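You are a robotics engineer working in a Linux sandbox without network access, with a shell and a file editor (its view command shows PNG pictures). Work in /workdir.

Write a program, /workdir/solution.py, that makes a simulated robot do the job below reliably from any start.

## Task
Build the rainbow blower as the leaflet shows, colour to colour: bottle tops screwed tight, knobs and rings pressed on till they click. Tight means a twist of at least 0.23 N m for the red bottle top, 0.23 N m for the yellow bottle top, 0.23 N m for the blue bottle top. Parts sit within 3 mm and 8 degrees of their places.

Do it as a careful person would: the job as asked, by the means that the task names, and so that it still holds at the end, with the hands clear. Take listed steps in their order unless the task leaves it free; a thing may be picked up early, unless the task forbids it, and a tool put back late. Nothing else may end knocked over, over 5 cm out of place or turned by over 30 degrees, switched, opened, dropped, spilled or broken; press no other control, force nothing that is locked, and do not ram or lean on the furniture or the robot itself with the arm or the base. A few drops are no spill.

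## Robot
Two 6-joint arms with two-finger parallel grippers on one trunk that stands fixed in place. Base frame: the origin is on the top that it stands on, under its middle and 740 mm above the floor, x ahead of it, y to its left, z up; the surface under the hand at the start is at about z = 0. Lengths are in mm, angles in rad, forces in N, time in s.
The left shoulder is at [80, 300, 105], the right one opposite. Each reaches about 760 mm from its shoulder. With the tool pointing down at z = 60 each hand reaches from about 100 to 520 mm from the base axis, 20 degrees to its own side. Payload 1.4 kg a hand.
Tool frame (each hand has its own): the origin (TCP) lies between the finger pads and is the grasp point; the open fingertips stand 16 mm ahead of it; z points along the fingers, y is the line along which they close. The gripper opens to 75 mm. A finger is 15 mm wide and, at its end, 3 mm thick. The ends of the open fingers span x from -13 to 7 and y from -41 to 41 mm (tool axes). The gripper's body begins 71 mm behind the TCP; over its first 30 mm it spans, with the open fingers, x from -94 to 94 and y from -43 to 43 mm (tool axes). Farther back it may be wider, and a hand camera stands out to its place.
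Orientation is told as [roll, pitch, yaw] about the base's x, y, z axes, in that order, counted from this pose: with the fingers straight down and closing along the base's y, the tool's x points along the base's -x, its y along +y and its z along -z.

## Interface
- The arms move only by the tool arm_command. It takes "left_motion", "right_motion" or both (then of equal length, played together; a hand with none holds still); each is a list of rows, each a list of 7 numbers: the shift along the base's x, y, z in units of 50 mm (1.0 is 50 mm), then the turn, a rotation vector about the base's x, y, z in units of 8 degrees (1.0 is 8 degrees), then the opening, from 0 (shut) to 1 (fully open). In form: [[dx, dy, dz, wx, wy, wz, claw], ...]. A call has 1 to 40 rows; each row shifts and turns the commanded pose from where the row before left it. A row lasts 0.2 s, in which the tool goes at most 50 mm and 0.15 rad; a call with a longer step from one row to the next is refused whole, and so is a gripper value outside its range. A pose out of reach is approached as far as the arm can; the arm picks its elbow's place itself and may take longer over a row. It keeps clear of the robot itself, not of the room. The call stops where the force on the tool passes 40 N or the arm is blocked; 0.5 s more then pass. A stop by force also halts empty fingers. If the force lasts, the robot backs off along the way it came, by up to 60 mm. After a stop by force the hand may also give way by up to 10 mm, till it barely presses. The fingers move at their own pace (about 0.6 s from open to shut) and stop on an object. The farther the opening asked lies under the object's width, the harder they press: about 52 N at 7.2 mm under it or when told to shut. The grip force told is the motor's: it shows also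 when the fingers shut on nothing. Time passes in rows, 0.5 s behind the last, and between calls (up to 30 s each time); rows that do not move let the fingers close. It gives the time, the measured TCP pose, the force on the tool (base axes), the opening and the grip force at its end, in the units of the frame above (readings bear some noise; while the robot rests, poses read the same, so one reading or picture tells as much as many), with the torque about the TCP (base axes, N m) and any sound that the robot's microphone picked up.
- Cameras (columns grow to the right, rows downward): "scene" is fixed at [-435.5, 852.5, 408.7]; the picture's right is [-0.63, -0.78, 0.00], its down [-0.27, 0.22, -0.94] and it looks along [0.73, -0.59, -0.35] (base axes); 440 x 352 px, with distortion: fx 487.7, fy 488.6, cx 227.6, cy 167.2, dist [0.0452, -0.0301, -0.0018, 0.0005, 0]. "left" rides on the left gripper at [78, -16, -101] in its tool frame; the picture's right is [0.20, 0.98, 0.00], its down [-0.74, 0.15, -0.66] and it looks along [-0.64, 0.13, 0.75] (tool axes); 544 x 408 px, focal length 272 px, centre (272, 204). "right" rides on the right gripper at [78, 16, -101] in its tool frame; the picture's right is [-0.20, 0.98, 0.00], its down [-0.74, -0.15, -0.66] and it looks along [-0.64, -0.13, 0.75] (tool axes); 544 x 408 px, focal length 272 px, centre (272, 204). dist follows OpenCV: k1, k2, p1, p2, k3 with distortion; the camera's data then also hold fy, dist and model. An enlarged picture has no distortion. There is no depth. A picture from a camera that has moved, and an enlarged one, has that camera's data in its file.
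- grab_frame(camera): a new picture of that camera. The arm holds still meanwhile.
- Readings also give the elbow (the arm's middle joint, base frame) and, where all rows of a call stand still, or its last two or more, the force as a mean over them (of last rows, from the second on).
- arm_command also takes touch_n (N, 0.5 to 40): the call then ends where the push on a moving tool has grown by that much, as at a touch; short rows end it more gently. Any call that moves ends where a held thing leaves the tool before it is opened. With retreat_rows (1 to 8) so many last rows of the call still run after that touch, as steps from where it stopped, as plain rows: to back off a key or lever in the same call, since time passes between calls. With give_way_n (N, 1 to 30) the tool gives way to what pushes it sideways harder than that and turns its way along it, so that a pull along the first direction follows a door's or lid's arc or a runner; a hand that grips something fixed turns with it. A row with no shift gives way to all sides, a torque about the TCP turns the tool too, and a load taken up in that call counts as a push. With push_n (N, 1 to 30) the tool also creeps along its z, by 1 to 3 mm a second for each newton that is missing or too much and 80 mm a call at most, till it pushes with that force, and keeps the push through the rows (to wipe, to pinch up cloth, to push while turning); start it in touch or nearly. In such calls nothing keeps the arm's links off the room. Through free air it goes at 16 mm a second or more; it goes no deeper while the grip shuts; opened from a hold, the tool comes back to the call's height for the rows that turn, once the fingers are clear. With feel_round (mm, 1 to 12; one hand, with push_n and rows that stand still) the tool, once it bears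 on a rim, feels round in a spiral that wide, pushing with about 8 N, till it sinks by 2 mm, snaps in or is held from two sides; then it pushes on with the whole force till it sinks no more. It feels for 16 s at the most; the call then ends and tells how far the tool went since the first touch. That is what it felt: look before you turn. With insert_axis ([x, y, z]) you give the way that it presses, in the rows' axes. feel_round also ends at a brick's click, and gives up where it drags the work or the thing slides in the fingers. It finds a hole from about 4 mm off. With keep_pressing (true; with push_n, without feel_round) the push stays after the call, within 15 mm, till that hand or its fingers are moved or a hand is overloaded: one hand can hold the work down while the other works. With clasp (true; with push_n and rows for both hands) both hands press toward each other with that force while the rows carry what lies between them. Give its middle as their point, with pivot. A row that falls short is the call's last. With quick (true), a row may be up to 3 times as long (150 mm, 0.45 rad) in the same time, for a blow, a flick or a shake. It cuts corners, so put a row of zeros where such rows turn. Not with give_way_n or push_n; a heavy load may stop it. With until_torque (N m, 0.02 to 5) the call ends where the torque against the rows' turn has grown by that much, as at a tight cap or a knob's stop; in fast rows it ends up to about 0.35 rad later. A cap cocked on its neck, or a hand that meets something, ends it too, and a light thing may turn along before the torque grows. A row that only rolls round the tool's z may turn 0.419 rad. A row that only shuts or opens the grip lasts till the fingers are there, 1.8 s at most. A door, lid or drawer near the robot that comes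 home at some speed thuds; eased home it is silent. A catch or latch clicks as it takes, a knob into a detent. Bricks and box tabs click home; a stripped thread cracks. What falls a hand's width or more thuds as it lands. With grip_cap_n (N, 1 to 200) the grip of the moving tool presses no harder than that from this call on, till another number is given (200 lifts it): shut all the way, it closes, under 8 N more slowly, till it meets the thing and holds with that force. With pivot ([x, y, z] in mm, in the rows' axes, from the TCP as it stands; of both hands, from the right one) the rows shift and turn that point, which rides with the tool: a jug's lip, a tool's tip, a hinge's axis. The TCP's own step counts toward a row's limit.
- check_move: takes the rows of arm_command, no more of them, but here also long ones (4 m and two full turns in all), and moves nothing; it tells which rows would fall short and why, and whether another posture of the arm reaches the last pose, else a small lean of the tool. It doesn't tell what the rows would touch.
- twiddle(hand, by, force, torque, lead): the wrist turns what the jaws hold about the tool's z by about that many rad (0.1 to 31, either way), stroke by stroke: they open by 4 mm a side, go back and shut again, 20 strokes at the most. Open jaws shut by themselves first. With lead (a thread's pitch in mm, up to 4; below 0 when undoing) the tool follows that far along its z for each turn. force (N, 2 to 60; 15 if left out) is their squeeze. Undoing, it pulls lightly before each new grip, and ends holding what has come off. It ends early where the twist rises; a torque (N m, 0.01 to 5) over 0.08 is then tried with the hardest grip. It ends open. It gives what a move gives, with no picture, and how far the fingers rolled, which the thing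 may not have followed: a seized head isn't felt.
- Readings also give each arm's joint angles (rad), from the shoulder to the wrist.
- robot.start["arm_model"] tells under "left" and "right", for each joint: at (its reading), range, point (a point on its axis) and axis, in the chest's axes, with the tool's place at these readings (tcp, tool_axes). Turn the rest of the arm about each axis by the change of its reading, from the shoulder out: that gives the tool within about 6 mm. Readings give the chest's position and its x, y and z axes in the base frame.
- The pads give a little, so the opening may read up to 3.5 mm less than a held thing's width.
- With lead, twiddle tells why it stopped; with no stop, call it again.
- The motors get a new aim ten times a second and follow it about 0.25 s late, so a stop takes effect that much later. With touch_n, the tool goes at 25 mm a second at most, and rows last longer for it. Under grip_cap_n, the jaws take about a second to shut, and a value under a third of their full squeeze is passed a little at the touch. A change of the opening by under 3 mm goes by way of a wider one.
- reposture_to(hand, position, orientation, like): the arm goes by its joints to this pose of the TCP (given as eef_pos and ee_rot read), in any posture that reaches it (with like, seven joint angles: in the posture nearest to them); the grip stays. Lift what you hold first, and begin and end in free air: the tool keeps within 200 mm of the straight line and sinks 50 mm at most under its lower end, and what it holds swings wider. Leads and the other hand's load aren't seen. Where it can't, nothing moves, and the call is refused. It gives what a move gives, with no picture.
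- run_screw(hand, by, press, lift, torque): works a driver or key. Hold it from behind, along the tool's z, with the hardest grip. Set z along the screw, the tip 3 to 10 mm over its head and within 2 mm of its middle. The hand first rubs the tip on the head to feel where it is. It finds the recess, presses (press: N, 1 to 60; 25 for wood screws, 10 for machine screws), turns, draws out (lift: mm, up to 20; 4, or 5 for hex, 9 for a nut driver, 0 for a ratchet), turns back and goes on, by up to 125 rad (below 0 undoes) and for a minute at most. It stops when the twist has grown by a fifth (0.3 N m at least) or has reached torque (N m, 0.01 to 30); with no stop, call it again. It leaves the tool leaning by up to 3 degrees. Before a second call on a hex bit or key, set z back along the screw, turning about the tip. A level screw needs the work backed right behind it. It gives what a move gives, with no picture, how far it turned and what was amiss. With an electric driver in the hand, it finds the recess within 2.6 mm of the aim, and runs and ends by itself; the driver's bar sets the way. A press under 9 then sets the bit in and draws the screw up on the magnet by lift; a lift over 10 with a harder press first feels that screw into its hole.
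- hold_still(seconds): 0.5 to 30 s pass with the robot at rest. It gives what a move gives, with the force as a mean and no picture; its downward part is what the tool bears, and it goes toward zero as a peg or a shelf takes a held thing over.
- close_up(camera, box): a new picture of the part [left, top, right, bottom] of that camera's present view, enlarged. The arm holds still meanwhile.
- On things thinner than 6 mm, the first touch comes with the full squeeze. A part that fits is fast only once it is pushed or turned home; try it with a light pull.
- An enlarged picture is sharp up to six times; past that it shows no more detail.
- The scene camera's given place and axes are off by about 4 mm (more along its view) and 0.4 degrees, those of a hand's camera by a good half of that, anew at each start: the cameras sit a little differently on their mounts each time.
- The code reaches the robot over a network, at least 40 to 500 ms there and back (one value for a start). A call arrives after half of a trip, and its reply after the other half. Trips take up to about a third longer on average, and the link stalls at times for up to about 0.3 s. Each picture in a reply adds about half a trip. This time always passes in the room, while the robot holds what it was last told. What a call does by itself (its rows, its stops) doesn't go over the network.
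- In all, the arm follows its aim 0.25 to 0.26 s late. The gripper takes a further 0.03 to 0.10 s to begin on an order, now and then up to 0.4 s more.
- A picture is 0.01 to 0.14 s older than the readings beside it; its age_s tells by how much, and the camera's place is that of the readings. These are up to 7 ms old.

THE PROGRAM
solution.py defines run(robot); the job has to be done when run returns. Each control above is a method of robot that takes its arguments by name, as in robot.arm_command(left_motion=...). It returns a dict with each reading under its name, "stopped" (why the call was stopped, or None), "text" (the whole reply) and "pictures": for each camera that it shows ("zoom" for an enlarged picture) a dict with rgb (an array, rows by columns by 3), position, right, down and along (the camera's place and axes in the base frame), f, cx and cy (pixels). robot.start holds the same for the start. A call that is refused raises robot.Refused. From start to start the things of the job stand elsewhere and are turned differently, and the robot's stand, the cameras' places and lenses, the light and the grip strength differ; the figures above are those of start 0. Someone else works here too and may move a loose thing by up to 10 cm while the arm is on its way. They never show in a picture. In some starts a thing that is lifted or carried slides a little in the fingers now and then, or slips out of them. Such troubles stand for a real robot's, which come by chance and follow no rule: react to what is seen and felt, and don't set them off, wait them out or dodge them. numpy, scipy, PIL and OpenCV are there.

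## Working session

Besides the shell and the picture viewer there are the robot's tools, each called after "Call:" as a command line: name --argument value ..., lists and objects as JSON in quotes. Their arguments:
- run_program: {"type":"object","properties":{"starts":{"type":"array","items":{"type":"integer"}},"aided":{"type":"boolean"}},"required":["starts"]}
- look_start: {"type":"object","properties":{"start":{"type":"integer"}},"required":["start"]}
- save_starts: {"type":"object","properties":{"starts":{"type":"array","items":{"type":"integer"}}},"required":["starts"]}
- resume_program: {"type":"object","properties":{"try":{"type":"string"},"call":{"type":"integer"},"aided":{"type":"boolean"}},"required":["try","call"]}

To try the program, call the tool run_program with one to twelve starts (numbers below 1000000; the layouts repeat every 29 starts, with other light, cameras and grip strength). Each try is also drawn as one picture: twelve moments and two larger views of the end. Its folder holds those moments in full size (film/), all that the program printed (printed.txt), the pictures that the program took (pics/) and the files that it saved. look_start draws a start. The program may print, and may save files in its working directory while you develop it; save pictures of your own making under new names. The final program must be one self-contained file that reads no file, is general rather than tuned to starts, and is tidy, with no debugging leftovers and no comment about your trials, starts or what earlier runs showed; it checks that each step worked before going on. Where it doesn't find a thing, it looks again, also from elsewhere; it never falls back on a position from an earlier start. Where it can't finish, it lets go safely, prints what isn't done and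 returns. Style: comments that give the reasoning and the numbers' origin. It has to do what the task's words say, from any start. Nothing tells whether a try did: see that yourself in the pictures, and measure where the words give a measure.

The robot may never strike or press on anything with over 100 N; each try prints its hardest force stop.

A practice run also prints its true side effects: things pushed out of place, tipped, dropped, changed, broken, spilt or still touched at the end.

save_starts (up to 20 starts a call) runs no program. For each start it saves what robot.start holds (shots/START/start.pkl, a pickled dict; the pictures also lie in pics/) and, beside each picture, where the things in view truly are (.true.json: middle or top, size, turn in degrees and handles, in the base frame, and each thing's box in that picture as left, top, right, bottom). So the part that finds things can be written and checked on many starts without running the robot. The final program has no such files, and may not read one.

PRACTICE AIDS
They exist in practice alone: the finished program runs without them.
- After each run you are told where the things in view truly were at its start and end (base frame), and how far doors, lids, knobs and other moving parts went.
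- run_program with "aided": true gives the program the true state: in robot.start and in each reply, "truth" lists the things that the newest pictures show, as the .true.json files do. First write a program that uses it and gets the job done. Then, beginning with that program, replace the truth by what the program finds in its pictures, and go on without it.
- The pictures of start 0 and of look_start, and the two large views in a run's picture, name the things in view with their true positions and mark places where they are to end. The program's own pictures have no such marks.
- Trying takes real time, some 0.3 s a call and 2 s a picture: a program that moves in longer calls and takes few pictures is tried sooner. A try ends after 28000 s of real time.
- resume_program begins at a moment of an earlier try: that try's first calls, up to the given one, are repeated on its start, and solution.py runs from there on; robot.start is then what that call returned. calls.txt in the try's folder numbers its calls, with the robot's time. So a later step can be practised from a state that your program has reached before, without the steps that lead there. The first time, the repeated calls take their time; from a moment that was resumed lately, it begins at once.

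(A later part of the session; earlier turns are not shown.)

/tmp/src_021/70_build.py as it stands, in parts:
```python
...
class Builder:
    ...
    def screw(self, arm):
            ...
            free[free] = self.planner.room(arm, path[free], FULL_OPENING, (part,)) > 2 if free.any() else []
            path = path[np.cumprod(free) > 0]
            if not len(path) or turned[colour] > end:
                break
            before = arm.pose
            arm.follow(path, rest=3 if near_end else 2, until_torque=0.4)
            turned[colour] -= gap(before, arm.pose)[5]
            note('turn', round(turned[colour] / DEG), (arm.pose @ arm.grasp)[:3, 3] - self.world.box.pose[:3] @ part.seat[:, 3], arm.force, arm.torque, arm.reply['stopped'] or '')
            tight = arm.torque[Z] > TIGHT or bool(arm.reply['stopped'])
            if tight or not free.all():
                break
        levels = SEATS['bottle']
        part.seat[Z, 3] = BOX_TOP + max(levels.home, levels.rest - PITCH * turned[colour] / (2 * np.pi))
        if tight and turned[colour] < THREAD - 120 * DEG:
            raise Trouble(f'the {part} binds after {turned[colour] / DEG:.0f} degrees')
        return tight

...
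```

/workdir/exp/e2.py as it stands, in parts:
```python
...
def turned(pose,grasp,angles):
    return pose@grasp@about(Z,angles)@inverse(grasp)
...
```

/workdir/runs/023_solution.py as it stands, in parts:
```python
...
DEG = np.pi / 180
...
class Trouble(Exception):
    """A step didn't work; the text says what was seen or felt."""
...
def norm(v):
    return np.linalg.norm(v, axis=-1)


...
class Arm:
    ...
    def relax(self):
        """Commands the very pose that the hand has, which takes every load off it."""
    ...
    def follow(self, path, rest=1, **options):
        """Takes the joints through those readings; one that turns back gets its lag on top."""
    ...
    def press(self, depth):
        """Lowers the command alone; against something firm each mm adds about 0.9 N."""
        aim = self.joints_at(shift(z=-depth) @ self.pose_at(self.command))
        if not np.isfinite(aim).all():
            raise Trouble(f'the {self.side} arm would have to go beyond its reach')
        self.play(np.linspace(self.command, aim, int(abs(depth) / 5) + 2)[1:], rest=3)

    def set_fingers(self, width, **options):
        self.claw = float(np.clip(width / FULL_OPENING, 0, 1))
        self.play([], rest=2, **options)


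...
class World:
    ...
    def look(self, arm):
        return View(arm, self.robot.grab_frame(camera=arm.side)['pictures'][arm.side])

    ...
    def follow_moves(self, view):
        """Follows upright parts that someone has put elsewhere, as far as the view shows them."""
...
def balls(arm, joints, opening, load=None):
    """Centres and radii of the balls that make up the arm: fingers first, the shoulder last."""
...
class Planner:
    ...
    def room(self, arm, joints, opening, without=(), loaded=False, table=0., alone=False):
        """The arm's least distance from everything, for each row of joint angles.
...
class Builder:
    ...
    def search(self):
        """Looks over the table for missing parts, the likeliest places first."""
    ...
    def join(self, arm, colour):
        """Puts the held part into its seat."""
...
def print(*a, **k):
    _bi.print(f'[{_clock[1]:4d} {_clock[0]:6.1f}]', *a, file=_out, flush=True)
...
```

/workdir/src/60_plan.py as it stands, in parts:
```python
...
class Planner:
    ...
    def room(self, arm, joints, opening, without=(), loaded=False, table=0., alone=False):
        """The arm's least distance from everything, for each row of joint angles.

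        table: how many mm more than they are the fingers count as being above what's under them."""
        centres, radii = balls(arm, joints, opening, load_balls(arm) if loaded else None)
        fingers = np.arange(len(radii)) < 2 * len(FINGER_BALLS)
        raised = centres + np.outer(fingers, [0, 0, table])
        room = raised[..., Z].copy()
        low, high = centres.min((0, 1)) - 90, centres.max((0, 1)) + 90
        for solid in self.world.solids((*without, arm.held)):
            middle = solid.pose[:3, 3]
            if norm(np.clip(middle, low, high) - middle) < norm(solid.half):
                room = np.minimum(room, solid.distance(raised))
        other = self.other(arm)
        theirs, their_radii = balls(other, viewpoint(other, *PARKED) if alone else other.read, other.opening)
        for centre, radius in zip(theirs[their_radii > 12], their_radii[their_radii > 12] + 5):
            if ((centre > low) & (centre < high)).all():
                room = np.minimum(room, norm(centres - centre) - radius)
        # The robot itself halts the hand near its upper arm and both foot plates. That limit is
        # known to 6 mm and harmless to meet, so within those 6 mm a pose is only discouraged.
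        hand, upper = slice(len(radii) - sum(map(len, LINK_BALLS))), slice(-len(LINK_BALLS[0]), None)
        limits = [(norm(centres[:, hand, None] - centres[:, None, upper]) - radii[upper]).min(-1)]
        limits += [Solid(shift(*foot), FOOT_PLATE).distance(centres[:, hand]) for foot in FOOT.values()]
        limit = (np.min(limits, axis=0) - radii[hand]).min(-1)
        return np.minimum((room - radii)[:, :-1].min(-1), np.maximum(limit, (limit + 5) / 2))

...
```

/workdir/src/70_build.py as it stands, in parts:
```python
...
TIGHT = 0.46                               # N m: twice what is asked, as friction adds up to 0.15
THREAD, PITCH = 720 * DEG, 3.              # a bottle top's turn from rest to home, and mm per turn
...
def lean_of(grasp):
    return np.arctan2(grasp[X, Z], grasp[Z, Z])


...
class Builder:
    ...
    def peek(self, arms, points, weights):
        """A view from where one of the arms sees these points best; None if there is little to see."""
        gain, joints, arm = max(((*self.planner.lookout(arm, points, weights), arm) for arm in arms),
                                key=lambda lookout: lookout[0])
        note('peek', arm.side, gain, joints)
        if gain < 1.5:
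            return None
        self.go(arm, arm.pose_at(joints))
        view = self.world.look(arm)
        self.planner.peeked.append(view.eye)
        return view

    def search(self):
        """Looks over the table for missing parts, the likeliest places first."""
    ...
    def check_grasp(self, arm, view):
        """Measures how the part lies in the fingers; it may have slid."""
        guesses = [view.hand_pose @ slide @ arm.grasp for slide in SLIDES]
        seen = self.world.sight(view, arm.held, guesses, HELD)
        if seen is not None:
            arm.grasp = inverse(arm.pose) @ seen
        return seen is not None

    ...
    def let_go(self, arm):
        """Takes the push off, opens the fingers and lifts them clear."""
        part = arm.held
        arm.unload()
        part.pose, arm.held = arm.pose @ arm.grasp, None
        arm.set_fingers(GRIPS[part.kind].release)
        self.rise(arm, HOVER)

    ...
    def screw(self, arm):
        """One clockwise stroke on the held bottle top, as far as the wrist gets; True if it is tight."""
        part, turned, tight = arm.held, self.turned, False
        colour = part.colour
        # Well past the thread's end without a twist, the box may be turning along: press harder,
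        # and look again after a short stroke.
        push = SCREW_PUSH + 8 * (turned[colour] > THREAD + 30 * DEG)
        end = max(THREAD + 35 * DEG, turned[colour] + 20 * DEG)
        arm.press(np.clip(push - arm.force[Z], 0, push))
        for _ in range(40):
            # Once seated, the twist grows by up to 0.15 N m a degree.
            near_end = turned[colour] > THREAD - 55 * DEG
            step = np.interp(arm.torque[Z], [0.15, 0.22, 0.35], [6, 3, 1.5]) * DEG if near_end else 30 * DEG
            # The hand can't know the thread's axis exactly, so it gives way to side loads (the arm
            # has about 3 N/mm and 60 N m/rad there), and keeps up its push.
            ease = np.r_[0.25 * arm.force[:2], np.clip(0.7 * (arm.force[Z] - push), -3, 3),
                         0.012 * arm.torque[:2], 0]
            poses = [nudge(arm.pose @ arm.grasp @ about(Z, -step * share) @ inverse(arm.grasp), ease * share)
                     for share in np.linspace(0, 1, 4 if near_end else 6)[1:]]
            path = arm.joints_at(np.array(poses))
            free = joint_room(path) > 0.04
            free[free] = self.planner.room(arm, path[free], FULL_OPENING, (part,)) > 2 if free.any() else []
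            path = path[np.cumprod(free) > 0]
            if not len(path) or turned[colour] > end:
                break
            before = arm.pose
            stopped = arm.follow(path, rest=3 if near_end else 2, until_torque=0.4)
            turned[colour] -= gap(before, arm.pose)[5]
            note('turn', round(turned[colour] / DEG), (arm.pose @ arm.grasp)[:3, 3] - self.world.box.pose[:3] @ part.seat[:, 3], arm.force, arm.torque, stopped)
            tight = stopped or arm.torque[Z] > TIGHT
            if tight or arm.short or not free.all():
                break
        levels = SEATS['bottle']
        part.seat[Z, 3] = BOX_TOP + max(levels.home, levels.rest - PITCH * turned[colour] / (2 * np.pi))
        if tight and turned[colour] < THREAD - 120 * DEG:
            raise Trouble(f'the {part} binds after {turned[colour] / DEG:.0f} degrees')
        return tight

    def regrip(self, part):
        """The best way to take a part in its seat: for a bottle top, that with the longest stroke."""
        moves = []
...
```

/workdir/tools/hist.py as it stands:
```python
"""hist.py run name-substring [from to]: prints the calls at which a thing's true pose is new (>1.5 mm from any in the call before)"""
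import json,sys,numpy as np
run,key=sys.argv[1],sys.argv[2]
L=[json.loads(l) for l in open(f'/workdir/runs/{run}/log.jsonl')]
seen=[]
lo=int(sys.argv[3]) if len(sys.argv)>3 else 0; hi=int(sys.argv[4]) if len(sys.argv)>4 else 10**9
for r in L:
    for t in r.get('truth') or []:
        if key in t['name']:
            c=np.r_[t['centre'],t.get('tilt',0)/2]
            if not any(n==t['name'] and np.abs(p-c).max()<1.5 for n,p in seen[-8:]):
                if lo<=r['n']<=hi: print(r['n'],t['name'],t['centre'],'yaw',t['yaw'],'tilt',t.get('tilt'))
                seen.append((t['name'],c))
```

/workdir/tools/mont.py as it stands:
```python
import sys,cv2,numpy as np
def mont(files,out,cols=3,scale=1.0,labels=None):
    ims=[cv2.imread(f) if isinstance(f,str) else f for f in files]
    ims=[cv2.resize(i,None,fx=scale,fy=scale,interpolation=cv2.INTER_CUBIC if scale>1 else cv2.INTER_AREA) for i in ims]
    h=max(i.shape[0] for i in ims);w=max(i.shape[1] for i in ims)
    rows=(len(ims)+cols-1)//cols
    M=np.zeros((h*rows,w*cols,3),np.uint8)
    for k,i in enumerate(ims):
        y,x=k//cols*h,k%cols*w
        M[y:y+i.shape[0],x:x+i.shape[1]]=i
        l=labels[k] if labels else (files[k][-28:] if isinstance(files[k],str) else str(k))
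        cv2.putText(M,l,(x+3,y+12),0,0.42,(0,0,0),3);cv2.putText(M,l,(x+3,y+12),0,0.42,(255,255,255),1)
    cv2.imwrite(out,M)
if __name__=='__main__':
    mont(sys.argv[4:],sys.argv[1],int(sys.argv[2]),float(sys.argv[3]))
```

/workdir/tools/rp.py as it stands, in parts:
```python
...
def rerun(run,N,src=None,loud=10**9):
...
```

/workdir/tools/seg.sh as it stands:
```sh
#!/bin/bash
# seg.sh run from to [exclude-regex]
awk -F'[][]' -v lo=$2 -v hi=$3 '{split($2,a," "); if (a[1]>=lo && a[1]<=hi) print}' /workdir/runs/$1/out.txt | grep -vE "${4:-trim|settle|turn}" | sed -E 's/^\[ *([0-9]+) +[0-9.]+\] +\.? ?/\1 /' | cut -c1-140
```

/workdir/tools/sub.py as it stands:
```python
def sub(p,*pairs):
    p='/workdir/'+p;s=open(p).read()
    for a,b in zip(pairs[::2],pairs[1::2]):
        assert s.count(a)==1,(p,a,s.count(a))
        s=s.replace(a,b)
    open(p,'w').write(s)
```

```bash
cd /workdir && cat tools/rp.py | head -40; python3 tools/mont.py view/a.png 2 1 runs/023_start15/p0338.png runs/023_start15/p0339.png
```

```text
"""exec this; B = rerun('016_start12', N) replays the logged replies into that run's own program till call N has been answered."""
import json,pickle,cv2,sys,glob,os,numpy as np
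sys.path.insert(0,'/workdir/tools')
from mont import mont
np.set_printoptions(precision=2,suppress=True,linewidth=170)
class Stop(BaseException): pass
class Replay:
    class Refused(Exception): pass
    def __init__(s,d,N): s.d=d;s.N=N;s.start=pickle.load(open(d+'/start.pkl','rb'));s.L=[json.loads(l) for l in open(d+'/log.jsonl')];s.i=0;s.T={}
    def __getattr__(s,name):
        def call(**k):
            if s.i>=s.N: raise Stop()
            r=dict(s.L[s.i]);s.i+=1
            assert r['call']==name,(s.i,r['call'],name)
            r['pictures']={c:dict(p,rgb=cv2.imread(f"{s.d}/p{r['n']:04d}.png")[...,::-1]) for c,p in r['pics'].items()}
            return r
        return call
def rerun(run,N,src=None,loud=10**9):
    text=open(src or f'/workdir/runs/{run[:3]}_solution.py').read().split('# ---- development only')[0]
    G=globals();R=Replay('/workdir/runs/'+run,N)
    def note(*a):
        if R.i>=loud: print(R.i,'.',*[np.round(x,2).tolist() if isinstance(x,np.ndarray) else round(x,2) if isinstance(x,float) else x for x in a])
    G['note']=note;open('/tmp/rp_src.py','w').write(text)
    exec(compile(text.replace("print('STEP'","note('STEP'").replace("print('TROUBLE'","note('TROUBLE'"),'/tmp/rp_src.py','exec'),G)
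    seen=[];init=G['View'].__init__
    def keep(s,*a,**k): init(s,*a,**k);s.n=R.i;seen.append(s);del seen[:-40]
    G['View'].__init__=keep
    B=G['Builder'](R)
    try: B.build()
    except Stop: pass
    B.seen={v.n:v for v in seen};B.R=R
    return B
def draw(view,things,k=1,others=None):
    im=cv2.resize(np.uint8(np.clip(view.rgb[...,::-1],0,255)),None,fx=k,fy=k,interpolation=cv2.INTER_CUBIC)
    cv2.drawContours(im,cv2.findContours(cv2.resize(np.uint8(view.hand),None,fx=k,fy=k),cv2.RETR_LIST,cv2.CHAIN_APPROX_SIMPLE)[0],-1,(255,0,255),1)
    for t in things:
        P=outline(view,t,view.near(t,things if others is None else others))[0]
        for u in view.project(apply(t.pose,P)): cv2.circle(im,tuple(np.int32((u+.5)*k)),1,(0,255,0),-1)
    return im
def truth(R,n):
```

View /workdir/view/a.png

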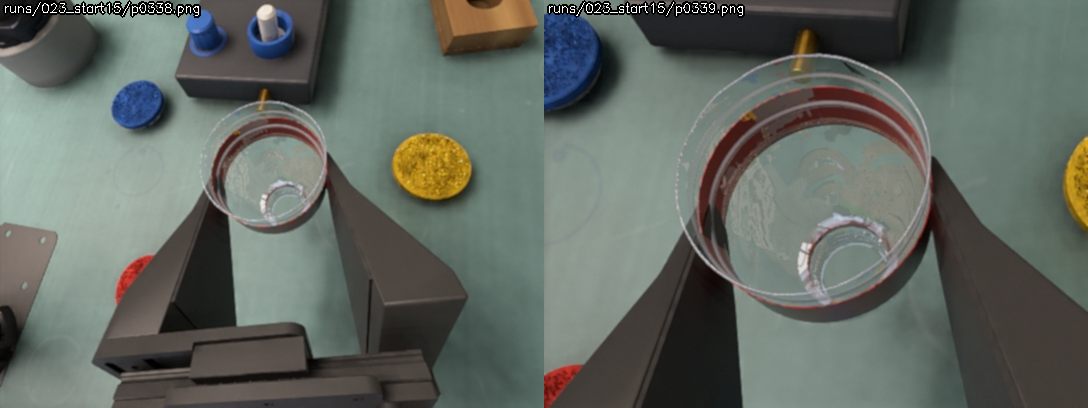

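```bash
cd /workdir && tools/seg.sh 023_start16 84 100; python3 tools/hist.py 023_start16 "red tap" 0 100 | tail -5; echo; tools/seg.sh 023_start16 140 175 "trim|settle"; python3 tools/hist.py 023_start16 "blue tap" 140 180 | tail; echo;  tools/seg.sh 023_start8 690 728 "trim|settle|box"; python3 tools/hist.py 023_start8 "blue terry" 690 740 | tail -12; echo; tools/seg.sh 023_start10 680 715 "trim|box"
```

```text
84 felt [0.05, -1.34, 1.4] [-0.2, 0.5, -0.4] snap
84 lower [0.12, -1.46, 1.13] [-0.2, 0.5, -0.4] snap
87 box 0.98 423 [-0.51, 0.13, 0.17, 0.14, -0.29, 0.09]
88 sight yellow knob 0.91 137 [-1.03, -0.6, 0.29, -0.58, 0.75, 0.0]
88 confirm [0.49, -0.88, 0.43] 1.26
88 STEP knob red
88 choose 4.44 right 8 [230.79, -387.96, 0.01] None
91 sight red knob 0.0 0 [0.0, 0.0, 0.0, 0.0, 0.0, 0.0]
91 sight red knob 0.0 0 [24.0, 2.0, 0.0, 0.0, 0.0, 0.0]
91 sight red knob 0.0 0 [0.0, 0.0, 0.0, 0.0, 0.0, 0.0]
92 TROUBLE red knob: the red knob is not where it was
92 peek right 106.03 [-0.7, -0.24, 1.86, 1.17, -0.0, -1.83]
94 box 0.0 0 [0.0, 0.0, 0.0, 0.0, 0.0, 0.0]
95 anyhow red knob [(1.98, 1, 0), (1.7, 174, 21), (1.01, 104, 17), (1.01, 113, 19)] 1.0 [[-0.0, 0.01, 1.0], [324.79, -406.77, 0.11]]
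95 choose 4.97 right 0 [324.79, -406.77, 0.11] None
98 sight red knob 0.88 138 [-0.11, -0.93, 0.63, 0.42, 0.52, -0.0]
1 red tap knob [231.0, -388.0, 10.0] yaw -164.0 tilt 0
89 red tap knob [324.0, -406.0, 10.0] yaw -171.0 tilt 0

142 sight blue knob 0.82 31 [-0.07, -0.02, -1.03, -1.79, 0.05, -0.0]
142 box 0.97 361 [-1.64, -0.98, -0.35, 0.05, -0.22, -0.15]
142 off [-0.2, 0.95, 30.96] 2.06
146 sight blue knob 0.89 58 [-0.14, 0.42, 0.46, 1.58, -0.87, -0.0]
146 box 0.97 353 [0.41, 0.67, 0.22, 0.16, -0.37, 0.1]
146 off [-0.31, -1.25, 21.38] 1.53
149 relax  [-0.9, 1.3, -0.7] and): it sank and bears again, or is held fro
150 felt [-0.23, -0.7, 2.39] [-0.8, 0.5, 0.2] snap
150 lower [-0.15, -0.92, 1.99] [-0.8, 0.5, 0.2] snap
153 box 0.98 401 [-0.72, -0.1, -0.02, -0.08, -0.28, -0.04]
154 sight blue knob 0.77 89 [-1.08, 0.06, 1.44, -0.75, -0.57, -0.0]
154 sight blue knob 0.82 94 [-1.48, -0.0, 2.56, -1.38, -1.59, -0.02]
154 confirm [-0.0, -1.3, 2.72] 1.84
154 TROUBLE blue knob: the blue knob sits 3 mm and 2 degrees off
154 regrip 2.17 right 15
156 box 0.88 315 [0.95, 1.17, 0.73, 0.13, -0.35, 0.12]
157 sight blue knob 0.87 124 [-1.47, -1.02, -1.23, -0.16, 0.1, 0.0]
159 box 0.86 237 [1.05, -0.99, 0.47, 0.05, -0.31, -0.26]
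160 sight blue knob 0.88 128 [-1.35, -0.99, -1.72, 0.13, 0.05, 0.0]
162 gripped 22.8 [-0.8, -0.31, -1.37]
162 lower [1.05, -1.32, -2.5] [-0.8, 1.4, 2.0] 
163 lower [0.76, -1.32, -1.83] [0.0, 0.0, 5.1] 
164 lower [0.99, -1.28, -0.96] [0.3, 0.5, 9.7] 
165 lower [1.05, -1.24, -0.1] [-1.2, 0.2, 13.5] 
166 lower [0.92, -0.99, 0.58] [-2.2, -1.4, 17.8] 
167 lower [1.17, -1.25, 0.22] [-2.0, -0.7, 19.5] 
168 lower [0.83, -1.49, -0.3] [-3.2, -0.6, 22.2] 
172 box 0.88 319 [-0.14, -0.42, 0.14, 0.02, -0.37, 0.03]
173 sight blue knob 0.91 131 [-1.16, -0.67, 0.01, -0.96, 1.39, 0.0]
173 confirm [0.63, -0.97, 0.26] 2.02
173 STEP valve red
173 choose 4.46 left 15 [249.62, 232.12, 0.03] None
140 blue tap knob [248.0, -260.0, 71.0] yaw 80.0 tilt 2
143 blue tap knob [247.0, -261.0, 61.0] yaw 80.0 tilt 3
147 blue tap knob [246.0, -261.0, 57.0] yaw 80.0 tilt 3
149 blue tap knob [246.0, -261.0, 42.0] yaw 80.0 tilt 2

690 sight blue terry pad 0.91 69 [0.05, -0.01, -0.04, 0.04, -0.03, 0.0]
690 off [-0.12, -0.41, 94.8] 0.1
694 lower [0.48, -0.46, 86.86] [-0.4, -1.9, -0.6] 
695 lower [-1.5, 1.58, 85.89] [-0.2, 0.3, 0.6] 
696 lower [-1.68, 2.46, 84.25] [-2.9, -2.4, 0.5] 
697 lower [-2.49, 2.01, 85.66] [2.8, 1.9, 6.9] 
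698 relax  [-0.4, -0.5, 12.7] 
699 felt [-1.2, 1.8, 82.2] [0.3, 0.6, 0.2] 
699 lower [-2.11, 1.71, 3.28] [0.3, 0.6, 0.2] 
700 lower [-1.62, 2.28, 4.51] [2.7, 3.2, 6.1] 
705 sight blue terry pad 0.94 103 [1.65, 2.69, 4.45, 5.6, -5.25, 0.06]
705 confirm [-1.85, 1.32, 2.87] 8.08
705 TROUBLE blue pad: the blue terry pad sits 4 mm and 8 degrees off
705 choose 5.4 right 15 [324.07, -44.21, 117.45] None
708 sight blue terry pad 0.92 97 [1.26, -0.0, 0.24, 0.76, -0.26, 0.05]
711 sight blue terry pad 0.92 97 [0.25, 1.04, -0.38, 0.26, -0.37, -0.02]
713 gripped 50.9 [-0.07, 0.13, -0.89]
717 sight blue terry pad 0.99 77 [0.15, -0.05, -0.46, 0.48, 0.16, 0.0]
717 off [3.74, -0.1, 104.12] 1.12
720 sight blue terry pad 0.97 75 [-0.02, 0.11, -0.09, 0.16, 0.1, -0.0]
720 off [1.09, -0.53, 91.81] 0.38
723 lower [-0.05, -0.36, 88.54] [-1.8, -2.7, -0.8] 
724 lower [-0.93, 0.26, 87.43] [1.5, 1.0, 1.6] 
725 lower [0.1, 0.16, 79.54] [-1.2, -2.4, -1.1] 
726 lower [-0.29, 0.81, 79.99] [-0.7, -0.1, 2.3] 
727 lower [-0.4, 0.6, 80.94] [3.0, 2.8, 7.0] 
727 lower [-1.2, 0.19, 1.36] [3.0, 2.8, 7.0] 
691 blue terry pad [321.0, -46.0, 129.0] yaw 164.0 tilt 1
695 blue terry pad [323.0, -44.0, 127.0] yaw 164.0 tilt 1
696 blue terry pad [324.0, -44.0, 125.0] yaw 164.0 tilt 0
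698 blue terry pad [324.0, -44.0, 123.0] yaw 165.0 tilt 9
714 blue terry pad [325.0, -43.0, 149.0] yaw 165.0 tilt 9
718 blue terry pad [321.0, -46.0, 132.0] yaw 164.0 tilt 1
721 blue terry pad [323.0, -44.0, 130.0] yaw 165.0 tilt 1
725 blue terry pad [321.0, -45.0, 120.0] yaw 165.0 tilt 2

681 sight red clamp ring 0.83 175 [2.62, 0.63, 1.39, 0.36, -0.44, 0.0]
682 settle [0.82, -1.37, -1.11]
684 sight red clamp ring 0.81 160 [0.28, -0.15, 1.37, 0.12, -0.32, -0.0]
685 settle [0.78, 1.68, 1.3]
687 gripped 58.7 [0.3, -0.24, 1.38]
691 sight red clamp ring 0.9 107 [-0.98, 1.59, -1.14, -1.98, -1.76, 0.01]
691 off [6.51, 0.84, 113.88] 2.73
692 settle [-1.81, -0.16, -0.67]
695 sight red clamp ring 0.91 102 [0.25, -0.27, -0.17, -0.11, 0.01, 0.0]
695 off [-0.23, 1.92, 99.39] 0.29
696 settle [-1.78, -0.87, 4.33]
698 settle [0.65, 0.18, 6.21]
698 TROUBLE red ring: the left arm would have to go beyond its reach
703 sight red clamp ring 0.77 110 [-1.42, 1.48, 1.08, 0.22, 0.21, 0.0]
703 sight red clamp ring 0.72 107 [0.08, -0.16, -0.37, -1.09, -0.82, -0.04]
703 sight red clamp ring 0.22 21 [-1.15, 1.49, -1.67, 8.85, 7.09, 0.02]
703 sight red clamp ring 0.76 112 [-0.52, 0.4, 0.12, -0.52, -0.49, -0.0]
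703 sight red clamp ring 0.76 107 [-0.79, 0.59, 0.52, 0.08, 0.02, 0.0]
703 sight red clamp ring 0.21 37 [0.63, -0.93, -2.95, -6.36, -5.17, 0.02]
703 sight red clamp ring 0.39 48 [-0.56, 0.57, -2.7, 4.0, 3.97, 0.07]
703 sight red clamp ring 0.16 25 [0.07, -0.2, 5.19, -6.14, -6.17, 0.09]
703 sight red clamp ring 0.36 32 [-0.63, 0.71, 3.72, 6.17, 4.67, -0.01]
703 sight red clamp ring 0.1 20 [2.45, -4.22, -0.06, -19.17, -13.72, -0.18]
703 sight red clamp ring 0.09 13 [-2.64, 2.93, 1.38, 19.17, 14.41, -0.07]
703 sight red clamp ring 0.09 14 [-0.38, 0.28, -7.71, -0.15, 0.36, 0.01]
703 sight red clamp ring 0.05 7 [1.81, -0.98, 5.28, -0.81, 0.03, 0.01]
703 sight red clamp ring 0.11 24 [2.87, -4.15, -5.15, -18.81, -14.02, -0.1]
703 sight red clamp ring 0.18 18 [-1.99, 2.38, -3.53, 16.87, 14.5, 0.25]
703 sight red clamp ring 0.13 25 [4.35, -4.74, 2.91, -19.97, -13.5, -0.31]
703 sight red clamp ring 0.13 9 [-2.66, 2.92, 6.03, 19.72, 14.98, -0.04]
703 sight red clamp ring 0.2 39 [1.82, -2.14, -7.25, -9.37, -8.65, 0.09]
703 sight red clamp ring 0.17 18 [-1.45, 2.07, -5.59, 10.2, 6.59, -0.12]
703 sight red clamp ring 0.14 22 [3.06, -1.85, 4.9, -8.32, -7.41, 0.08]
703 sight red clamp ring 0.29 26 [-1.71, 1.27, 5.54, 7.4, 7.22, 0.13]
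703 sight red clamp ring 0.19 43 [3.31, -4.57, -8.26, -19.52, -14.62, -0.08]
703 sight red clamp ring 0.08 9 [-4.02, 5.12, -6.57, 18.35, 15.32, 0.2]
703 sight red clamp ring 0.04 7 [5.42, -7.56, 8.36, -18.13, -14.35, 0.04]
703 sight red clamp ring 0.12 7 [-0.83, 1.08, 8.92, 18.95, 14.7, 0.01]
704 settle [-1.18, 0.73, -1.22]
704 lower [1.18, -0.73, 7.57] [0.2, 0.1, 1.4] 
705 lower [0.53, -0.07, 1.84] [-0.3, 0.2, 1.0] 
706 lower [0.63, -0.07, 2.54] [-0.3, 0.4, 5.0] 
709 choose 4.8 right 15 [300.45, 55.64, 0.0] None
713 sight red clamp ring 0.93 226 [1.79, 6.71, 0.18, 0.51, -0.51, 0.0]
714 settle [-1.99, 0.7, 1.91]
```

```bash
cd /workdir && cat > tools/ends.py <<'E'
"""ends.py runs...: tightness from the program's own readings and final truth relative to the box"""
import json,sys,re,numpy as np
for run in sys.argv[1:]:
    lines=open(f'{run}/out.txt').read().splitlines()
    last={};cur=None
    for l in lines:
        m=re.search(r'STEP (\w+) (\w+)',l)
        if m: cur=m.group(2)
        m=re.search(r'turn (\d+) \[.*?\] \[.*?\] \[(.*?)\] (\w+)',l)
        if m: last[cur]=f"{m.group(1)}/{m.group(2).split(',')[2].strip()}{'s' if m.group(3)=='True' else ''}"
    T={}
    for l in open(f'{run}/log.jsonl'):
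        for t in json.loads(l).get('truth') or []:
            k=t['name']
            if 'valve' in k:
                if abs(t['centre'][2]-46)>1.5: continue
                k+=str(int(round(t['centre'][1]/60)))
            T[k]=t
    b=T['air box'];a=np.radians(b['yaw']);R=np.array([[np.cos(a),-np.sin(a)],[np.sin(a),np.cos(a)]])
    o=np.array(b['centre'][:2])+R@[-10,22];worst=[0,0,0]
    for k,t in T.items():
        for w,(y,z) in {'knob':(-59,42),'valve':(0,46),'bottle top':(0,77),'pad':(0,119),'ring':(0,119)}.items():
            if w in k and 'holder' not in k:
                p=R.T@(np.array(t['centre'][:2])-o);x=round(p[0]/95)*95
                e=[np.hypot(p[0]-x,p[1]-y),abs(t['centre'][2]-z),t['tilt']]
                worst=np.maximum(worst,e)
                if e[0]>2.2 or e[1]>1.5 or e[2]>3: print('   ',k,np.round(e,1))
    print(run[5:],last,'worst xy,z,tilt',np.round(worst,1))
E
python3 tools/ends.py runs/023_start*; cat runs/023_start15/printed.txt | tail -3; ls runs/023_start15/pics | head -5; cat runs/023_start15/calls.txt | tail -3
```

```text
023_start10 {'red': '731/0.52', 'yellow': '733/0.48', 'blue': '733/0.52'} worst xy,z,tilt [1. 0. 0.]
023_start14 {'yellow': '733/0.61', 'blue': '732/0.51', 'red': '727/0.03s'} worst xy,z,tilt [1. 0. 0.]
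023_start15 {'red': '730/0.5', 'yellow': '730/0.49', 'blue': '732/0.48'} worst xy,z,tilt [0.9 0.  0. ]
023_start16 {'red': '731/0.49', 'blue': '731/0.51', 'yellow': '729/0.51'} worst xy,z,tilt [1.4 0.  0. ]
023_start17 {'blue': '733/0.49', 'red': '729/0.56', 'yellow': '734/0.01s'} worst xy,z,tilt [1.4 0.  0. ]
023_start18 {'red': '732/0.62', 'blue': '735/0.48', 'yellow': '737/0.01s'} worst xy,z,tilt [1.3 0.  0. ]
023_start20 {'red': '725/0.5', 'blue': '746/0.54', 'yellow': '732/0.47'} worst xy,z,tilt [1.1 0.  0. ]
023_start21 {'red': '734/0.47', 'yellow': '731/0.53', 'blue': '729/0.48'} worst xy,z,tilt [2.1 0.  0. ]
023_start5 {'blue': '723/-0.03s', 'red': '729/0.1s', 'yellow': '720/-0.07s'} worst xy,z,tilt [1. 1. 0.]
023_start6 {'blue': '734/0.48', 'red': '733/0.47', 'yellow': '731/0.53'} worst xy,z,tilt [1.8 0.  0. ]
023_start8 {'yellow': '732/0.49', 'red': '731/0.57', 'blue': '730/0.51'} worst xy,z,tilt [1.8 0.  0. ]
023_start9 {'red': '684/-0.1s', 'blue': '733/0.52', 'yellow': '732/0.52'} worst xy,z,tilt [1.2 1.  0. ]
red knob: the red knob has not clicked | red knob: the right arm is held up on its way | blue valve: the left hand is held up short of its aim | blue valve: the left hand is held up short of its aim | red bottle: the red bottle top is not where it was | The blower is built.
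real 2026 cpu 75 sim 1356 calls 871
000_left.json
000_left.png
000_right.json
000_right.png
000_scene.json
869 1353.2 s grab_frame
870 1353.9 s close_up
871 1356.4 s arm_command
```

```bash
cd /workdir && cat > /tmp/yaw.py <<'E'
import json,sys,re,numpy as np
run,col=sys.argv[1],sys.argv[2]
L=[json.loads(l) for l in open(f'/workdir/runs/{run}/log.jsonl')]
cur=None;rows=[]
for l in open(f'/workdir/runs/{run}/out.txt'):
    m=re.search(r'STEP (\w+) (\w+)',l)
    if m: cur=m.group(2)
    if ' turn ' in l and cur==col: rows.append((int(l[1:5]),l.split(' turn ')[1].strip()))
tot=0;prev=None;bx=None;T={}
for r in L:
    for t in r.get('truth') or []:
        if t['name']==col+' bottle top' and rows[0][0]-1<=r['n']:
            if prev is not None: tot-=(t['yaw']-prev+180)%360-180
            prev=t['yaw'];z=t['centre'][2]
        if t['name']=='air box': bx=t['yaw']
    if prev is not None: T[r['n']]=(tot,bx,z)
for n,s in rows[-int(sys.argv[3]):]: print(n,'true',T[n],s[:130],(L[n-1]['stopped'] or '')[:60])
print('end',T[max(T)])
E
python3 /tmp/yaw.py 023_start9 red 8; for c in blue red yellow; do python3 /tmp/yaw.py 023_start5 $c 3; done; python3 /tmp/yaw.py 023_start9 blue 5
```

```text
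348 true (548.0, -92.0, 78.0) 548 [-2.09, -1.8, -3.8] [1.2, -2.1, 10.7] [0.45, 0.56, 0.06] False 
349 true (554.0, -92.0, 78.0) 554 [-1.92, -1.53, -3.94] [0.5, -2.1, 11.4] [0.5, 0.4, 0.09] False 
364 true (583.0, -91.0, 78.0) 583 [1.17, -1.12, -2.48] [-2.7, 1.9, 5.2] [0.44, 0.03, 0.08] False 
365 true (613.0, -91.0, 78.0) 613 [0.72, -2.14, -2.79] [-0.6, -0.9, 6.2] [0.6, 0.17, 0.08] False 
366 true (643.0, -91.0, 78.0) 643 [-0.29, -3.32, -3.29] [-2.6, 1.7, 6.5] [0.14, 0.17, 0.09] False 
367 true (673.0, -91.0, 77.0) 673 [-1.14, -4.11, -3.46] [2.0, -2.3, 10.1] [0.19, 0.53, 0.09] False 
368 true (679.0, -91.0, 77.0) 679 [-1.66, -4.1, -4.05] [-3.7, 2.3, 8.2] [-0.26, 0.08, 0.07] False 
369 true (684.0, -91.0, 77.0) 684 [-1.74, -4.62, -2.61] [0.9, -0.2, -0.8] [0.16, 0.34, -0.1] True stopped in row 5 (left hand): the torque grew by the amount 
end (684.0, -91.0, 77.0)
373 true (717.0, -97.0, 77.0) 714 [3.82, -3.73, -2.66] [2.5, 1.5, 13.8] [-0.43, 0.45, 0.1] False 
374 true (723.0, -97.0, 77.0) 719 [3.58, -3.6, -2.85] [-4.2, -2.6, 10.7] [0.24, -0.68, 0.13] False 
375 true (727.0, -97.0, 77.0) 723 [3.99, -4.12, -2.18] [0.4, 0.8, 0.4] [-0.18, 0.41, -0.03] True stopped in row 4 (right hand): the torque grew by the amount
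end (726.0, -97.0, 77.0)
498 true (729.0, -97.0, 77.0) 726 [8.12, -1.8, -2.23] [-0.4, 0.1, 12.1] [-0.59, 0.27, 0.3] False 
499 true (731.0, -97.0, 77.0) 728 [8.44, -1.61, -2.39] [-1.7, -2.9, 11.0] [-0.5, 0.21, 0.39] False 
500 true (732.0, -97.0, 77.0) 729 [7.97, -1.43, -1.15] [-0.3, -0.9, 0.3] [0.33, -0.32, 0.1] True stopped in row 3 (right hand): the torque grew by the amount
end (732.0, -97.0, 77.0)
597 true (714.0, -97.0, 77.0) 711 [3.14, -1.77, -3.71] [2.4, 1.0, 16.4] [-0.54, 0.63, 0.11] False 
598 true (720.0, -97.0, 77.0) 716 [2.68, -1.7, -3.64] [-4.8, -4.3, 9.2] [0.26, -0.58, 0.01] False 
599 true (724.0, -97.0, 77.0) 720 [1.73, -2.01, -2.98] [-0.7, -0.5, -0.1] [0.0, 0.24, -0.07] True stopped in row 4 (right hand): the torque grew by the amount
end (724.0, -97.0, 77.0)
466 true (725.0, -91.0, 77.0) 724 [1.0, -0.4, -4.02] [0.7, -0.5, 11.5] [-0.25, 0.42, 0.11] False 
467 true (730.0, -91.0, 77.0) 729 [0.77, -0.2, -4.01] [0.9, -0.1, 13.0] [-0.26, 0.05, 0.32] False 
468 true (731.0, -91.0, 77.0) 731 [0.48, -0.06, -3.89] [2.5, 0.2, 13.8] [-0.21, 0.28, 0.38] False 
469 true (732.0, -91.0, 77.0) 732 [0.32, -0.9, -4.09] [-1.1, -1.9, 11.6] [0.04, -0.22, 0.41] False 
470 true (733.0, -91.0, 77.0) 733 [0.23, -0.67, -4.17] [2.8, -0.2, 14.9] [-0.28, 0.54, 0.52] False 
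end (733.0, -91.0, 77.0)
```

```bash
cd /workdir && cat > /tmp/tw.py <<'E'
import json,sys,re,glob,numpy as np
A={True:[],False:[]};base=[]
for run in sorted(glob.glob('/workdir/runs/02[13]_start*')) if len(sys.argv)<2 else sys.argv[1:]:
    L=[json.loads(l) for l in open(f'{run}/log.jsonl')]
    cur=None;rows={}
    for l in open(f'{run}/out.txt'):
        m=re.search(r'STEP (\w+) (\w+)',l)
        if m: cur=m.group(2)
        m=re.search(r'turn (\d+) (\[.*?\]) (\[.*?\]) (\[.*?\]) (\w+)',l)
        if m: rows.setdefault(cur,[]).append((int(l[1:5]),int(m.group(1)),np.array(eval(m.group(3))),np.array(eval(m.group(4))),m.group(5)=='True'))
    out=[]
    for col,R in rows.items():
        tot=0;prev=None;T={}
        for r in L:
            tt={t['name']:t for t in r.get('truth') or []}
            if col+' bottle top' in tt and 'air box' in tt and R[0][0]-1<=r['n']:
                y=tt[col+' bottle top']['yaw']-tt['air box']['yaw']
                if prev is not None: tot-=(y-prev+180)%360-180
                prev=y
            T[r['n']]=tot
        out.append(col[0]+' '+' '.join(f"{T[n]-700:.0f}:{t[2]*100:.0f}{'s' if s else ''}" for n,c,f,t,s in R[-4:]))
        for a,b in zip(R,R[1:]):
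            if b[0]==a[0]+1 and not b[4]: A[b[1]-a[1]<10].append(np.r_[a[2][:2],a[3][:2],b[2][:2],b[3][:2]])
        base+=[t[2] for n,c,f,t,s in R if c<715 and not s]
    print(run.split('/')[-1][:11].ljust(11),' | '.join(o.ljust(29) for o in out))
for k,v in A.items():
    v=np.array(v);print('small' if k else 'large',len(v),'rms',np.sqrt((v**2).mean(0))[:4].round(2));print(np.linalg.lstsq(v[:,:4],v[:,4:],rcond=None)[0].T.round(2))
print('free torque',np.percentile(base,[0,1,10,50,90,99,100]))
E
python3 /tmp/tw.py
```

```text
021_start10 
021_start14 y -699:-3                    
021_start16 
021_start2  r -699:4                     
021_start21 
021_start3  
021_start4  
021_start5  r -698:5                     
021_start6  
021_start7  
021_start8  
021_start9  r -699:3                     
023_start10 r 31:24 32:36 33:46 34:52     | y 24:8 29:16 33:38 34:48      | b 31:32 32:42 33:44 34:52    
023_start14 y 33:39 34:45 35:45 36:61     | b 30:29 32:40 33:44 34:51     | r 20:5 24:12 29:26 30:3s     
023_start15 r 31:37 33:43 33:40 34:50     | y 26:11 31:28 33:43 33:49     | b 29:29 31:43 32:41 33:48    
023_start16 r 26:14 32:24 33:38 34:49     | b 31:33 32:37 33:45 34:51     | y 27:16 32:35 33:46 34:51    
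023_start17 b 32:26 34:37 35:40 36:49     | r 30:34 32:38 33:45 34:56     | y 30:37 31:44 31:43 32:1s    
023_start18 r 22:6 27:16 31:43 32:62      | b 33:29 34:35 35:37 35:48     | y 34:43 35:46 35:46 35:1s    
023_start20 r 24:11 29:28 31:41 32:50     | b 36:28 36:36 36:43 37:54     | y 31:32 32:39 33:43 34:47    
023_start21 r 29:24 31:34 32:37 32:47     | y 30:34 31:39 32:45 33:53     | b 30:33 31:38 32:45 33:48    
023_start5  b 11:7 16:10 22:13 26:-3s     | r 26:18 29:30 31:39 32:10s    | y 8:4 14:11 20:1 24:-7s      
023_start6  b 30:19 33:29 35:45 35:48     | r 32:34 33:37 34:41 35:47     | y 32:34 34:42 34:45 35:53    
023_start8  y 27:18 31:36 32:39 33:49     | r 30:32 31:37 33:44 33:57     | b 28:28 29:44 30:45 31:51    
023_start9  r -56:9 -26:9 -20:7 -15:-10s  | b 30:32 31:38 32:41 33:52     | y 29:32 30:37 31:39 33:52    
small 400 rms [1.68 1.45 0.31 0.35]
[[ 0.02  0.03  0.29 -2.47]
 [-0.07  0.09  2.27 -0.35]
 [ 0.01  0.09  0.56  0.01]
 [-0.11 -0.01  0.01  0.43]]
large 704 rms [1.68 1.5  0.35 0.38]
[[ 0.33  0.15 -0.49 -0.41]
 [-0.16  0.41  0.33 -0.48]
 [ 0.02  0.06  0.82  0.12]
 [-0.05  0.01 -0.19  0.69]]
free torque [-0.05 -0.01  0.03  0.06  0.1   0.13  0.16]
```

```bash
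cd /workdir && cat > /tmp/o.py <<'E'
exec(open('/workdir/tools/rp.py').read())
B=rerun('023_start15',150)
L,R=B.world.arms
for a,b in ((R,L),(L,R)):
    c,r=balls(a,a.read[None],a.opening);d,s=balls(b,b.read,b.opening)
    D=norm(c[0][:,None]-d)-r[:,None]-s
    i,j=np.unravel_index(D.argmin(),D.shape);print(a.side,D.min(),c[0][i],r[i],d[j],s[j],B.planner.room(a,a.read[None],a.opening,(R.held,)))
E
timeout 550 python3 /tmp/o.py; grep -l "other arm" runs/02*/log.jsonl
```

```text
right 4.413573448916395 [213.38 213.27 255.38] 40.0 [234.29 251.22 218.48] 12.5 [-0.59]
left 4.413573448916395 [234.29 251.22 218.48] 12.5 [213.38 213.27 255.38] 40.0 [-0.59]
runs/023_start15/log.jsonl
```

```bash
cd /workdir && cp -r src /tmp/src_023 && cat > /tmp/e.py <<'E'
exec(open('/workdir/tools/sub.py').read())
sub('src/70_build.py',
'''        part, turned, tight = arm.held, self.turned, False
''','''        part, turned, tight, careful = arm.held, self.turned, False, False
''',
'''            # Once seated, the twist grows by up to 0.15 N m a degree.
            near_end = turned[colour] > THREAD - 55 * DEG
            step = np.interp(arm.torque[Z], [0.15, 0.22, 0.35], [6, 3, 1.5]) * DEG if near_end else 30 * DEG
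''','''            # Once seated, the twist grows by about 0.06 N m a degree, so the last steps are short.
            careful = careful or turned[colour] > THREAD - 55 * DEG
            step = np.interp(arm.torque[Z], [0.15, 0.22, 0.35], [6, 3, 1.5]) * DEG if careful else 30 * DEG
''',
'''np.linspace(0, 1, 4 if near_end else 6)''','''np.linspace(0, 1, 4 if careful else 6)''',
'''            stopped = arm.follow(path, rest=3 if near_end else 2, until_torque=0.4)
''','''            stopped = arm.follow(path, rest=3) if careful else arm.follow(path, rest=2, until_torque=0.4)
''',
'''            tight = stopped or arm.torque[Z] > TIGHT
            if tight or arm.short or not free.all():
                break
''','''            tight = arm.torque[Z] > TIGHT
            if tight or arm.short or not free.all():
                break
            if stopped:                    # side loads can set that off too; only the twist at rest counts
                careful = True
                arm.press(push)
''',
'''            raise Trouble(f'the {part} binds after {turned[colour] / DEG:.0f} degrees')
        return tight
''','''            raise Trouble(f'the {part} binds after {turned[colour] / DEG:.0f} degrees')
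        if tight:
            print(f'The {part} is tight: {arm.torque[Z]:.2f} N m after {turned[colour] / DEG:.0f} degrees.')
        return tight
''',
'''        view = self.world.look(arm)
        self.check_grasp(arm, view)
        self.world.follow_moves(view)
''','''        view = self.world.look(arm)
        if part.kind != 'bottle' or not -85 * DEG < lean_of(arm.grasp) < -8 * DEG:
            self.check_grasp(arm, view)    # seen end-on, a bottle top's band is too thin to fit
        self.world.follow_moves(view)
''',
'''            part = arm.held
            if part:
                arm.set_fingers(0)
''','''            part = arm.held
            arm.relax()
            if part:
                arm.set_fingers(0)
''')
sub('src/60_plan.py','their_radii[their_radii > 12] + 5)','their_radii[their_radii > 12] + 12)')
E
python3 /tmp/e.py && diff -r /tmp/src_023 src | head -80
```

```text
diff -r /tmp/src_023/60_plan.py src/60_plan.py
85c85
<         for centre, radius in zip(theirs[their_radii > 12], their_radii[their_radii > 12] + 5):
---
>         for centre, radius in zip(theirs[their_radii > 12], their_radii[their_radii > 12] + 12):
diff -r /tmp/src_023/70_build.py src/70_build.py
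336c336,337
<         self.check_grasp(arm, view)
---
>         if part.kind != 'bottle' or not -85 * DEG < lean_of(arm.grasp) < -8 * DEG:
>             self.check_grasp(arm, view)    # seen end-on, a bottle top's band is too thin to fit
350a352
>             arm.relax()
453c455
<         part, turned, tight = arm.held, self.turned, False
---
>         part, turned, tight, careful = arm.held, self.turned, False, False
461,463c463,465
<             # Once seated, the twist grows by up to 0.15 N m a degree.
<             near_end = turned[colour] > THREAD - 55 * DEG
<             step = np.interp(arm.torque[Z], [0.15, 0.22, 0.35], [6, 3, 1.5]) * DEG if near_end else 30 * DEG
---
>             # Once seated, the twist grows by about 0.06 N m a degree, so the last steps are short.
>             careful = careful or turned[colour] > THREAD - 55 * DEG
>             step = np.interp(arm.torque[Z], [0.15, 0.22, 0.35], [6, 3, 1.5]) * DEG if careful else 30 * DEG
469c471
<                      for share in np.linspace(0, 1, 4 if near_end else 6)[1:]]
---
>                      for share in np.linspace(0, 1, 4 if careful else 6)[1:]]
477c479
<             stopped = arm.follow(path, rest=3 if near_end else 2, until_torque=0.4)
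---
>             stopped = arm.follow(path, rest=3) if careful else arm.follow(path, rest=2, until_torque=0.4)
480c482
<             tight = stopped or arm.torque[Z] > TIGHT
---
>             tight = arm.torque[Z] > TIGHT
482a485,487
>             if stopped:                    # side loads can set that off too; only the twist at rest counts
>                 careful = True
>                 arm.press(push)
486a492,493
>         if tight:
>             print(f'The {part} is tight: {arm.torque[Z]:.2f} N m after {turned[colour] / DEG:.0f} degrees.')
```

```bash
cd /workdir && python3 - <<'E'
import json,glob,collections
for run in sorted(glob.glob('runs/023_start*')):
    C=collections.Counter();mx=0
    for l in open(run+'/log.jsonl'):
        r=json.loads(l)
        if r.get('heard'): C[r['heard']]+=1
        for s in ('left','right'):
            if s+'_force' in r: mx=max(mx,sum(v*v for v in r[s+'_force'])**.5)
    print(run,dict(C),round(mx))
E
cat tools/fake.py | head -70
```

```text
runs/023_start10 {'snap': 6} 16
runs/023_start14 {'snap': 6} 16
runs/023_start15 {'snap': 6} 17
runs/023_start16 {'snap': 6} 22
runs/023_start17 {'snap': 6} 15
runs/023_start18 {'snap': 6} 20
runs/023_start20 {'snap': 6} 16
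runs/023_start21 {'snap': 6} 16
runs/023_start5 {'snap': 6, 'pop': 1} 17
runs/023_start6 {'snap': 6} 15
runs/023_start8 {'snap': 6} 14
runs/023_start9 {'snap': 6} 15
"""Crude offline stand-in for crash-testing the logic: python3 tools/fake.py START [drop-chance] [move-chance] [seed]"""
exec(open('/workdir/tools/lib.py').read())
import time,copy
from scipy.spatial.transform import Rotation as Ro
st=sys.argv[1];DROP=float(sys.argv[2]) if len(sys.argv)>2 else 0;MOVE=float(sys.argv[3]) if len(sys.argv)>3 else 0
rng=np.random.default_rng(int(sys.argv[4]) if len(sys.argv)>4 else 0)
d=sorted(glob.glob(f'/workdir/runs/011_start{st}'))[0];S,L=load_run(d)
T=[]
for t in truth_things(all_truth(S,L)):
    if hasattr(t,'t') and t.t['tilt']>5: t.pose=t.lying(t.t['tilt']*DEG,rng.uniform(0,6.3),np.r_[t.t['centre'][:2],0])
    if not any(u.kind==t.kind and norm(u.place-t.place)<9 for u in T): T.append(t)
BOX=[t for t in T if t.kind=='box'][0]
for t in T: t.turn=0;t.on=None
RGB={0:(200,45,40),1:(215,175,35),2:(45,85,165),3:(215,215,215),DULL:(65,62,68),UNSURE:(130,135,130)}
find_mount=lambda *a:None
class R:
    class Refused(Exception): pass
    def __init__(s):
        s.start=copy.deepcopy(S);s.A={k:Arm(s,k) for k in FOOT};s.n=0
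        s.cmd={k:hand_pose(k,a.read) for k,a in s.A.items()};s.hand=dict(s.cmd);s.q={k:a.read for k,a in s.A.items()};s.open={k:75. for k in FOOT};s.held={k:None for k in FOOT};s.F={k:0 for k in FOOT};s.Tq={k:0 for k in FOOT}
        for k in FOOT: s.start['pictures'][k]=s.render(k)
    def render(s,k,box=(0,0,544,408)):
        cam=s.hand[k]@s.A[k].told_mount;z=544/(box[2]-box[0]);f=272*z;c=(np.array([272,204])-box[:2])*z
        px=np.dstack(np.meshgrid(np.arange(544)+.5,np.arange(408)+.5));rays=np.dstack([(px-c)/f,np.ones((408,544))])@cam[:3,:3].T;eye=cam[:3,3]
        g=eye+rays*(-eye[2]/np.minimum(rays[...,2:],-1e-3));im=np.where(((g[...,0]>-30)&(g[...,0]<720)&(abs(g[...,1])<720))[...,None],(95,118,118),(90,70,60)).astype(np.float32);D=np.full((408,544),np.inf)
        for t in T:
            C=apply(inverse(cam)@t.pose,np.array([(x,y,h) for x in(-t.radius,t.radius) for y in(-t.radius,t.radius) for h in(0,t.tubes[:,5].max())]))
            if C[:,2].max()<10: continue
            u=C[:,:2]/np.maximum(C[:,2:],5)*f+c;lo=np.int32(np.clip(u.min(0),0,[544,408]));hi=np.int32(np.clip(u.max(0)+1,0,[544,408]));sl=np.s_[lo[1]:hi[1],lo[0]:hi[0]]
            if (hi<=lo).any(): continue
            q=t
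            if t.kind=='bottle': q=t.at(t.pose);q.tubes=np.vstack([q.tubes,(0,0,12.5,13.5,11.6,14.2,t.colour)]) if tilt(t.pose)>1 else q.tubes
            r,col=q.meet(eye,rays[sl].reshape(-1,3));r=r.reshape(D[sl].shape);col=col.reshape(r.shape);m=r<D[sl];D[sl][m]=r[m]
            if t.kind=='valve': col[:]=3
            for cc,v in RGB.items(): im[sl][m&(col==cc)]=v
        return dict(rgb=np.uint8(cv2.GaussianBlur(im,(0,0),.7)),position=eye.tolist(),right=cam[:3,0].tolist(),down=cam[:3,1].tolist(),along=cam[:3,2].tolist(),f=f,cx=c[0],cy=c[1])
    def grab_frame(s,camera): s.n+=1;return dict(pictures={camera:s.render(camera)})
    def close_up(s,camera,box): s.n+=1;return dict(pictures={'zoom':s.render(camera,box)})
    def floor(s,t,pose):
        if t.on is not None: return BOX_TOP+SEATS[t.kind].rest-(min(t.turn,725)/120 if t.kind=='bottle' else 0)
        return -t.at(shift(z=-pose[2,3])@pose).lowest
    def reposture_to(s,hand,position,orientation,like):
        s.cmd[hand]=make_pose(Ro.from_euler('xyz',orientation).as_matrix(),position)
        return s.arm_command(**{hand+'_motion':[[0]*6+[0 if s.held[hand] or s.open[hand]<1 else s.open[hand]/75]]})
    def arm_command(s,**kw):
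        s.n+=1;k='left' if 'left_motion' in kw else 'right';stop=None;heard=None;rows=np.array(kw[k+'_motion']);assert 1<=len(rows)<=40
        for row in rows:
            assert norm(row[:3])<=1.0001 and norm(row[3:6])*8*DEG<=.1501,row
            old=s.hand[k];s.cmd[k]=nudge(s.cmd[k],row[:6]*np.repeat([50,8*DEG],3));qc=joints_for(k,s.cmd[k]);s.q[k]=np.clip(s.q[k],qc-FRICTION_LAG,qc+FRICTION_LAG);h=hand_pose(k,s.q[k]);t=s.held[k];s.F[k]=s.Tq[k]=0;s.side=[0,0]
            if t is None:
                s.open[k]=row[6]*75
                if row[6]==0:
                    for u in T:
                        g=inverse(h)@u.pose
                        if u.kind!='box' and norm(apply(g,np.c_[np.zeros((9,2)),np.linspace(0,BULK[u.kind][1],9)])-PINCH).min()<7 and (u.on is None or not any(w.on==u.on and KINDS.index(w.kind)>KINDS.index(u.kind) for w in T if w.on)):
                            s.held[k]=u;s.g=shift(y=-g[1,3])@g;s.open[k]=GRIPS[u.kind].width-1
            elif row[6]>0: s.held[k]=None;s.open[k]=row[6]*75;t.pose=shift(z=s.floor(t,t.pose)-t.place[2])@t.pose
            else:
                p=h@s.g;was=t.on;t.on=None
                for c in COLOURS:
                    o=(inverse(BOX.pose@seat_for(t.kind,c,0))@p)[:3,3]
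                    if o[2]<SEATS[t.kind].rim and norm(o[:2])<(9 if was else 2.5):
                        if not was: print('FAKE in',o.round(1))
                        t.on=(t.kind=='knob',c);fix=-BOX.pose[:3,:2]@o[:2];h=shift(*fix)@h;p=h@s.g;s.side=3*fix[:2]
                pen=max(0,s.floor(t,p)-p[2,3]);h=shift(z=pen)@h;s.F[k]=.85*pen
                if t.on and pen>0:
                    if t.kind=='bottle': t.turn-=gap(old,h)[5]/DEG;s.Tq[k]=.05+max(0,t.turn-720)*.05
                    elif t.kind in CLICKING and s.F[k]>5 and not t.turn: t.turn=1;heard='snap'
                t.pose=h@s.g
                if norm(row[:3])>.3 and t.lowest>25 and t.on is None and rng.random()<DROP:
```

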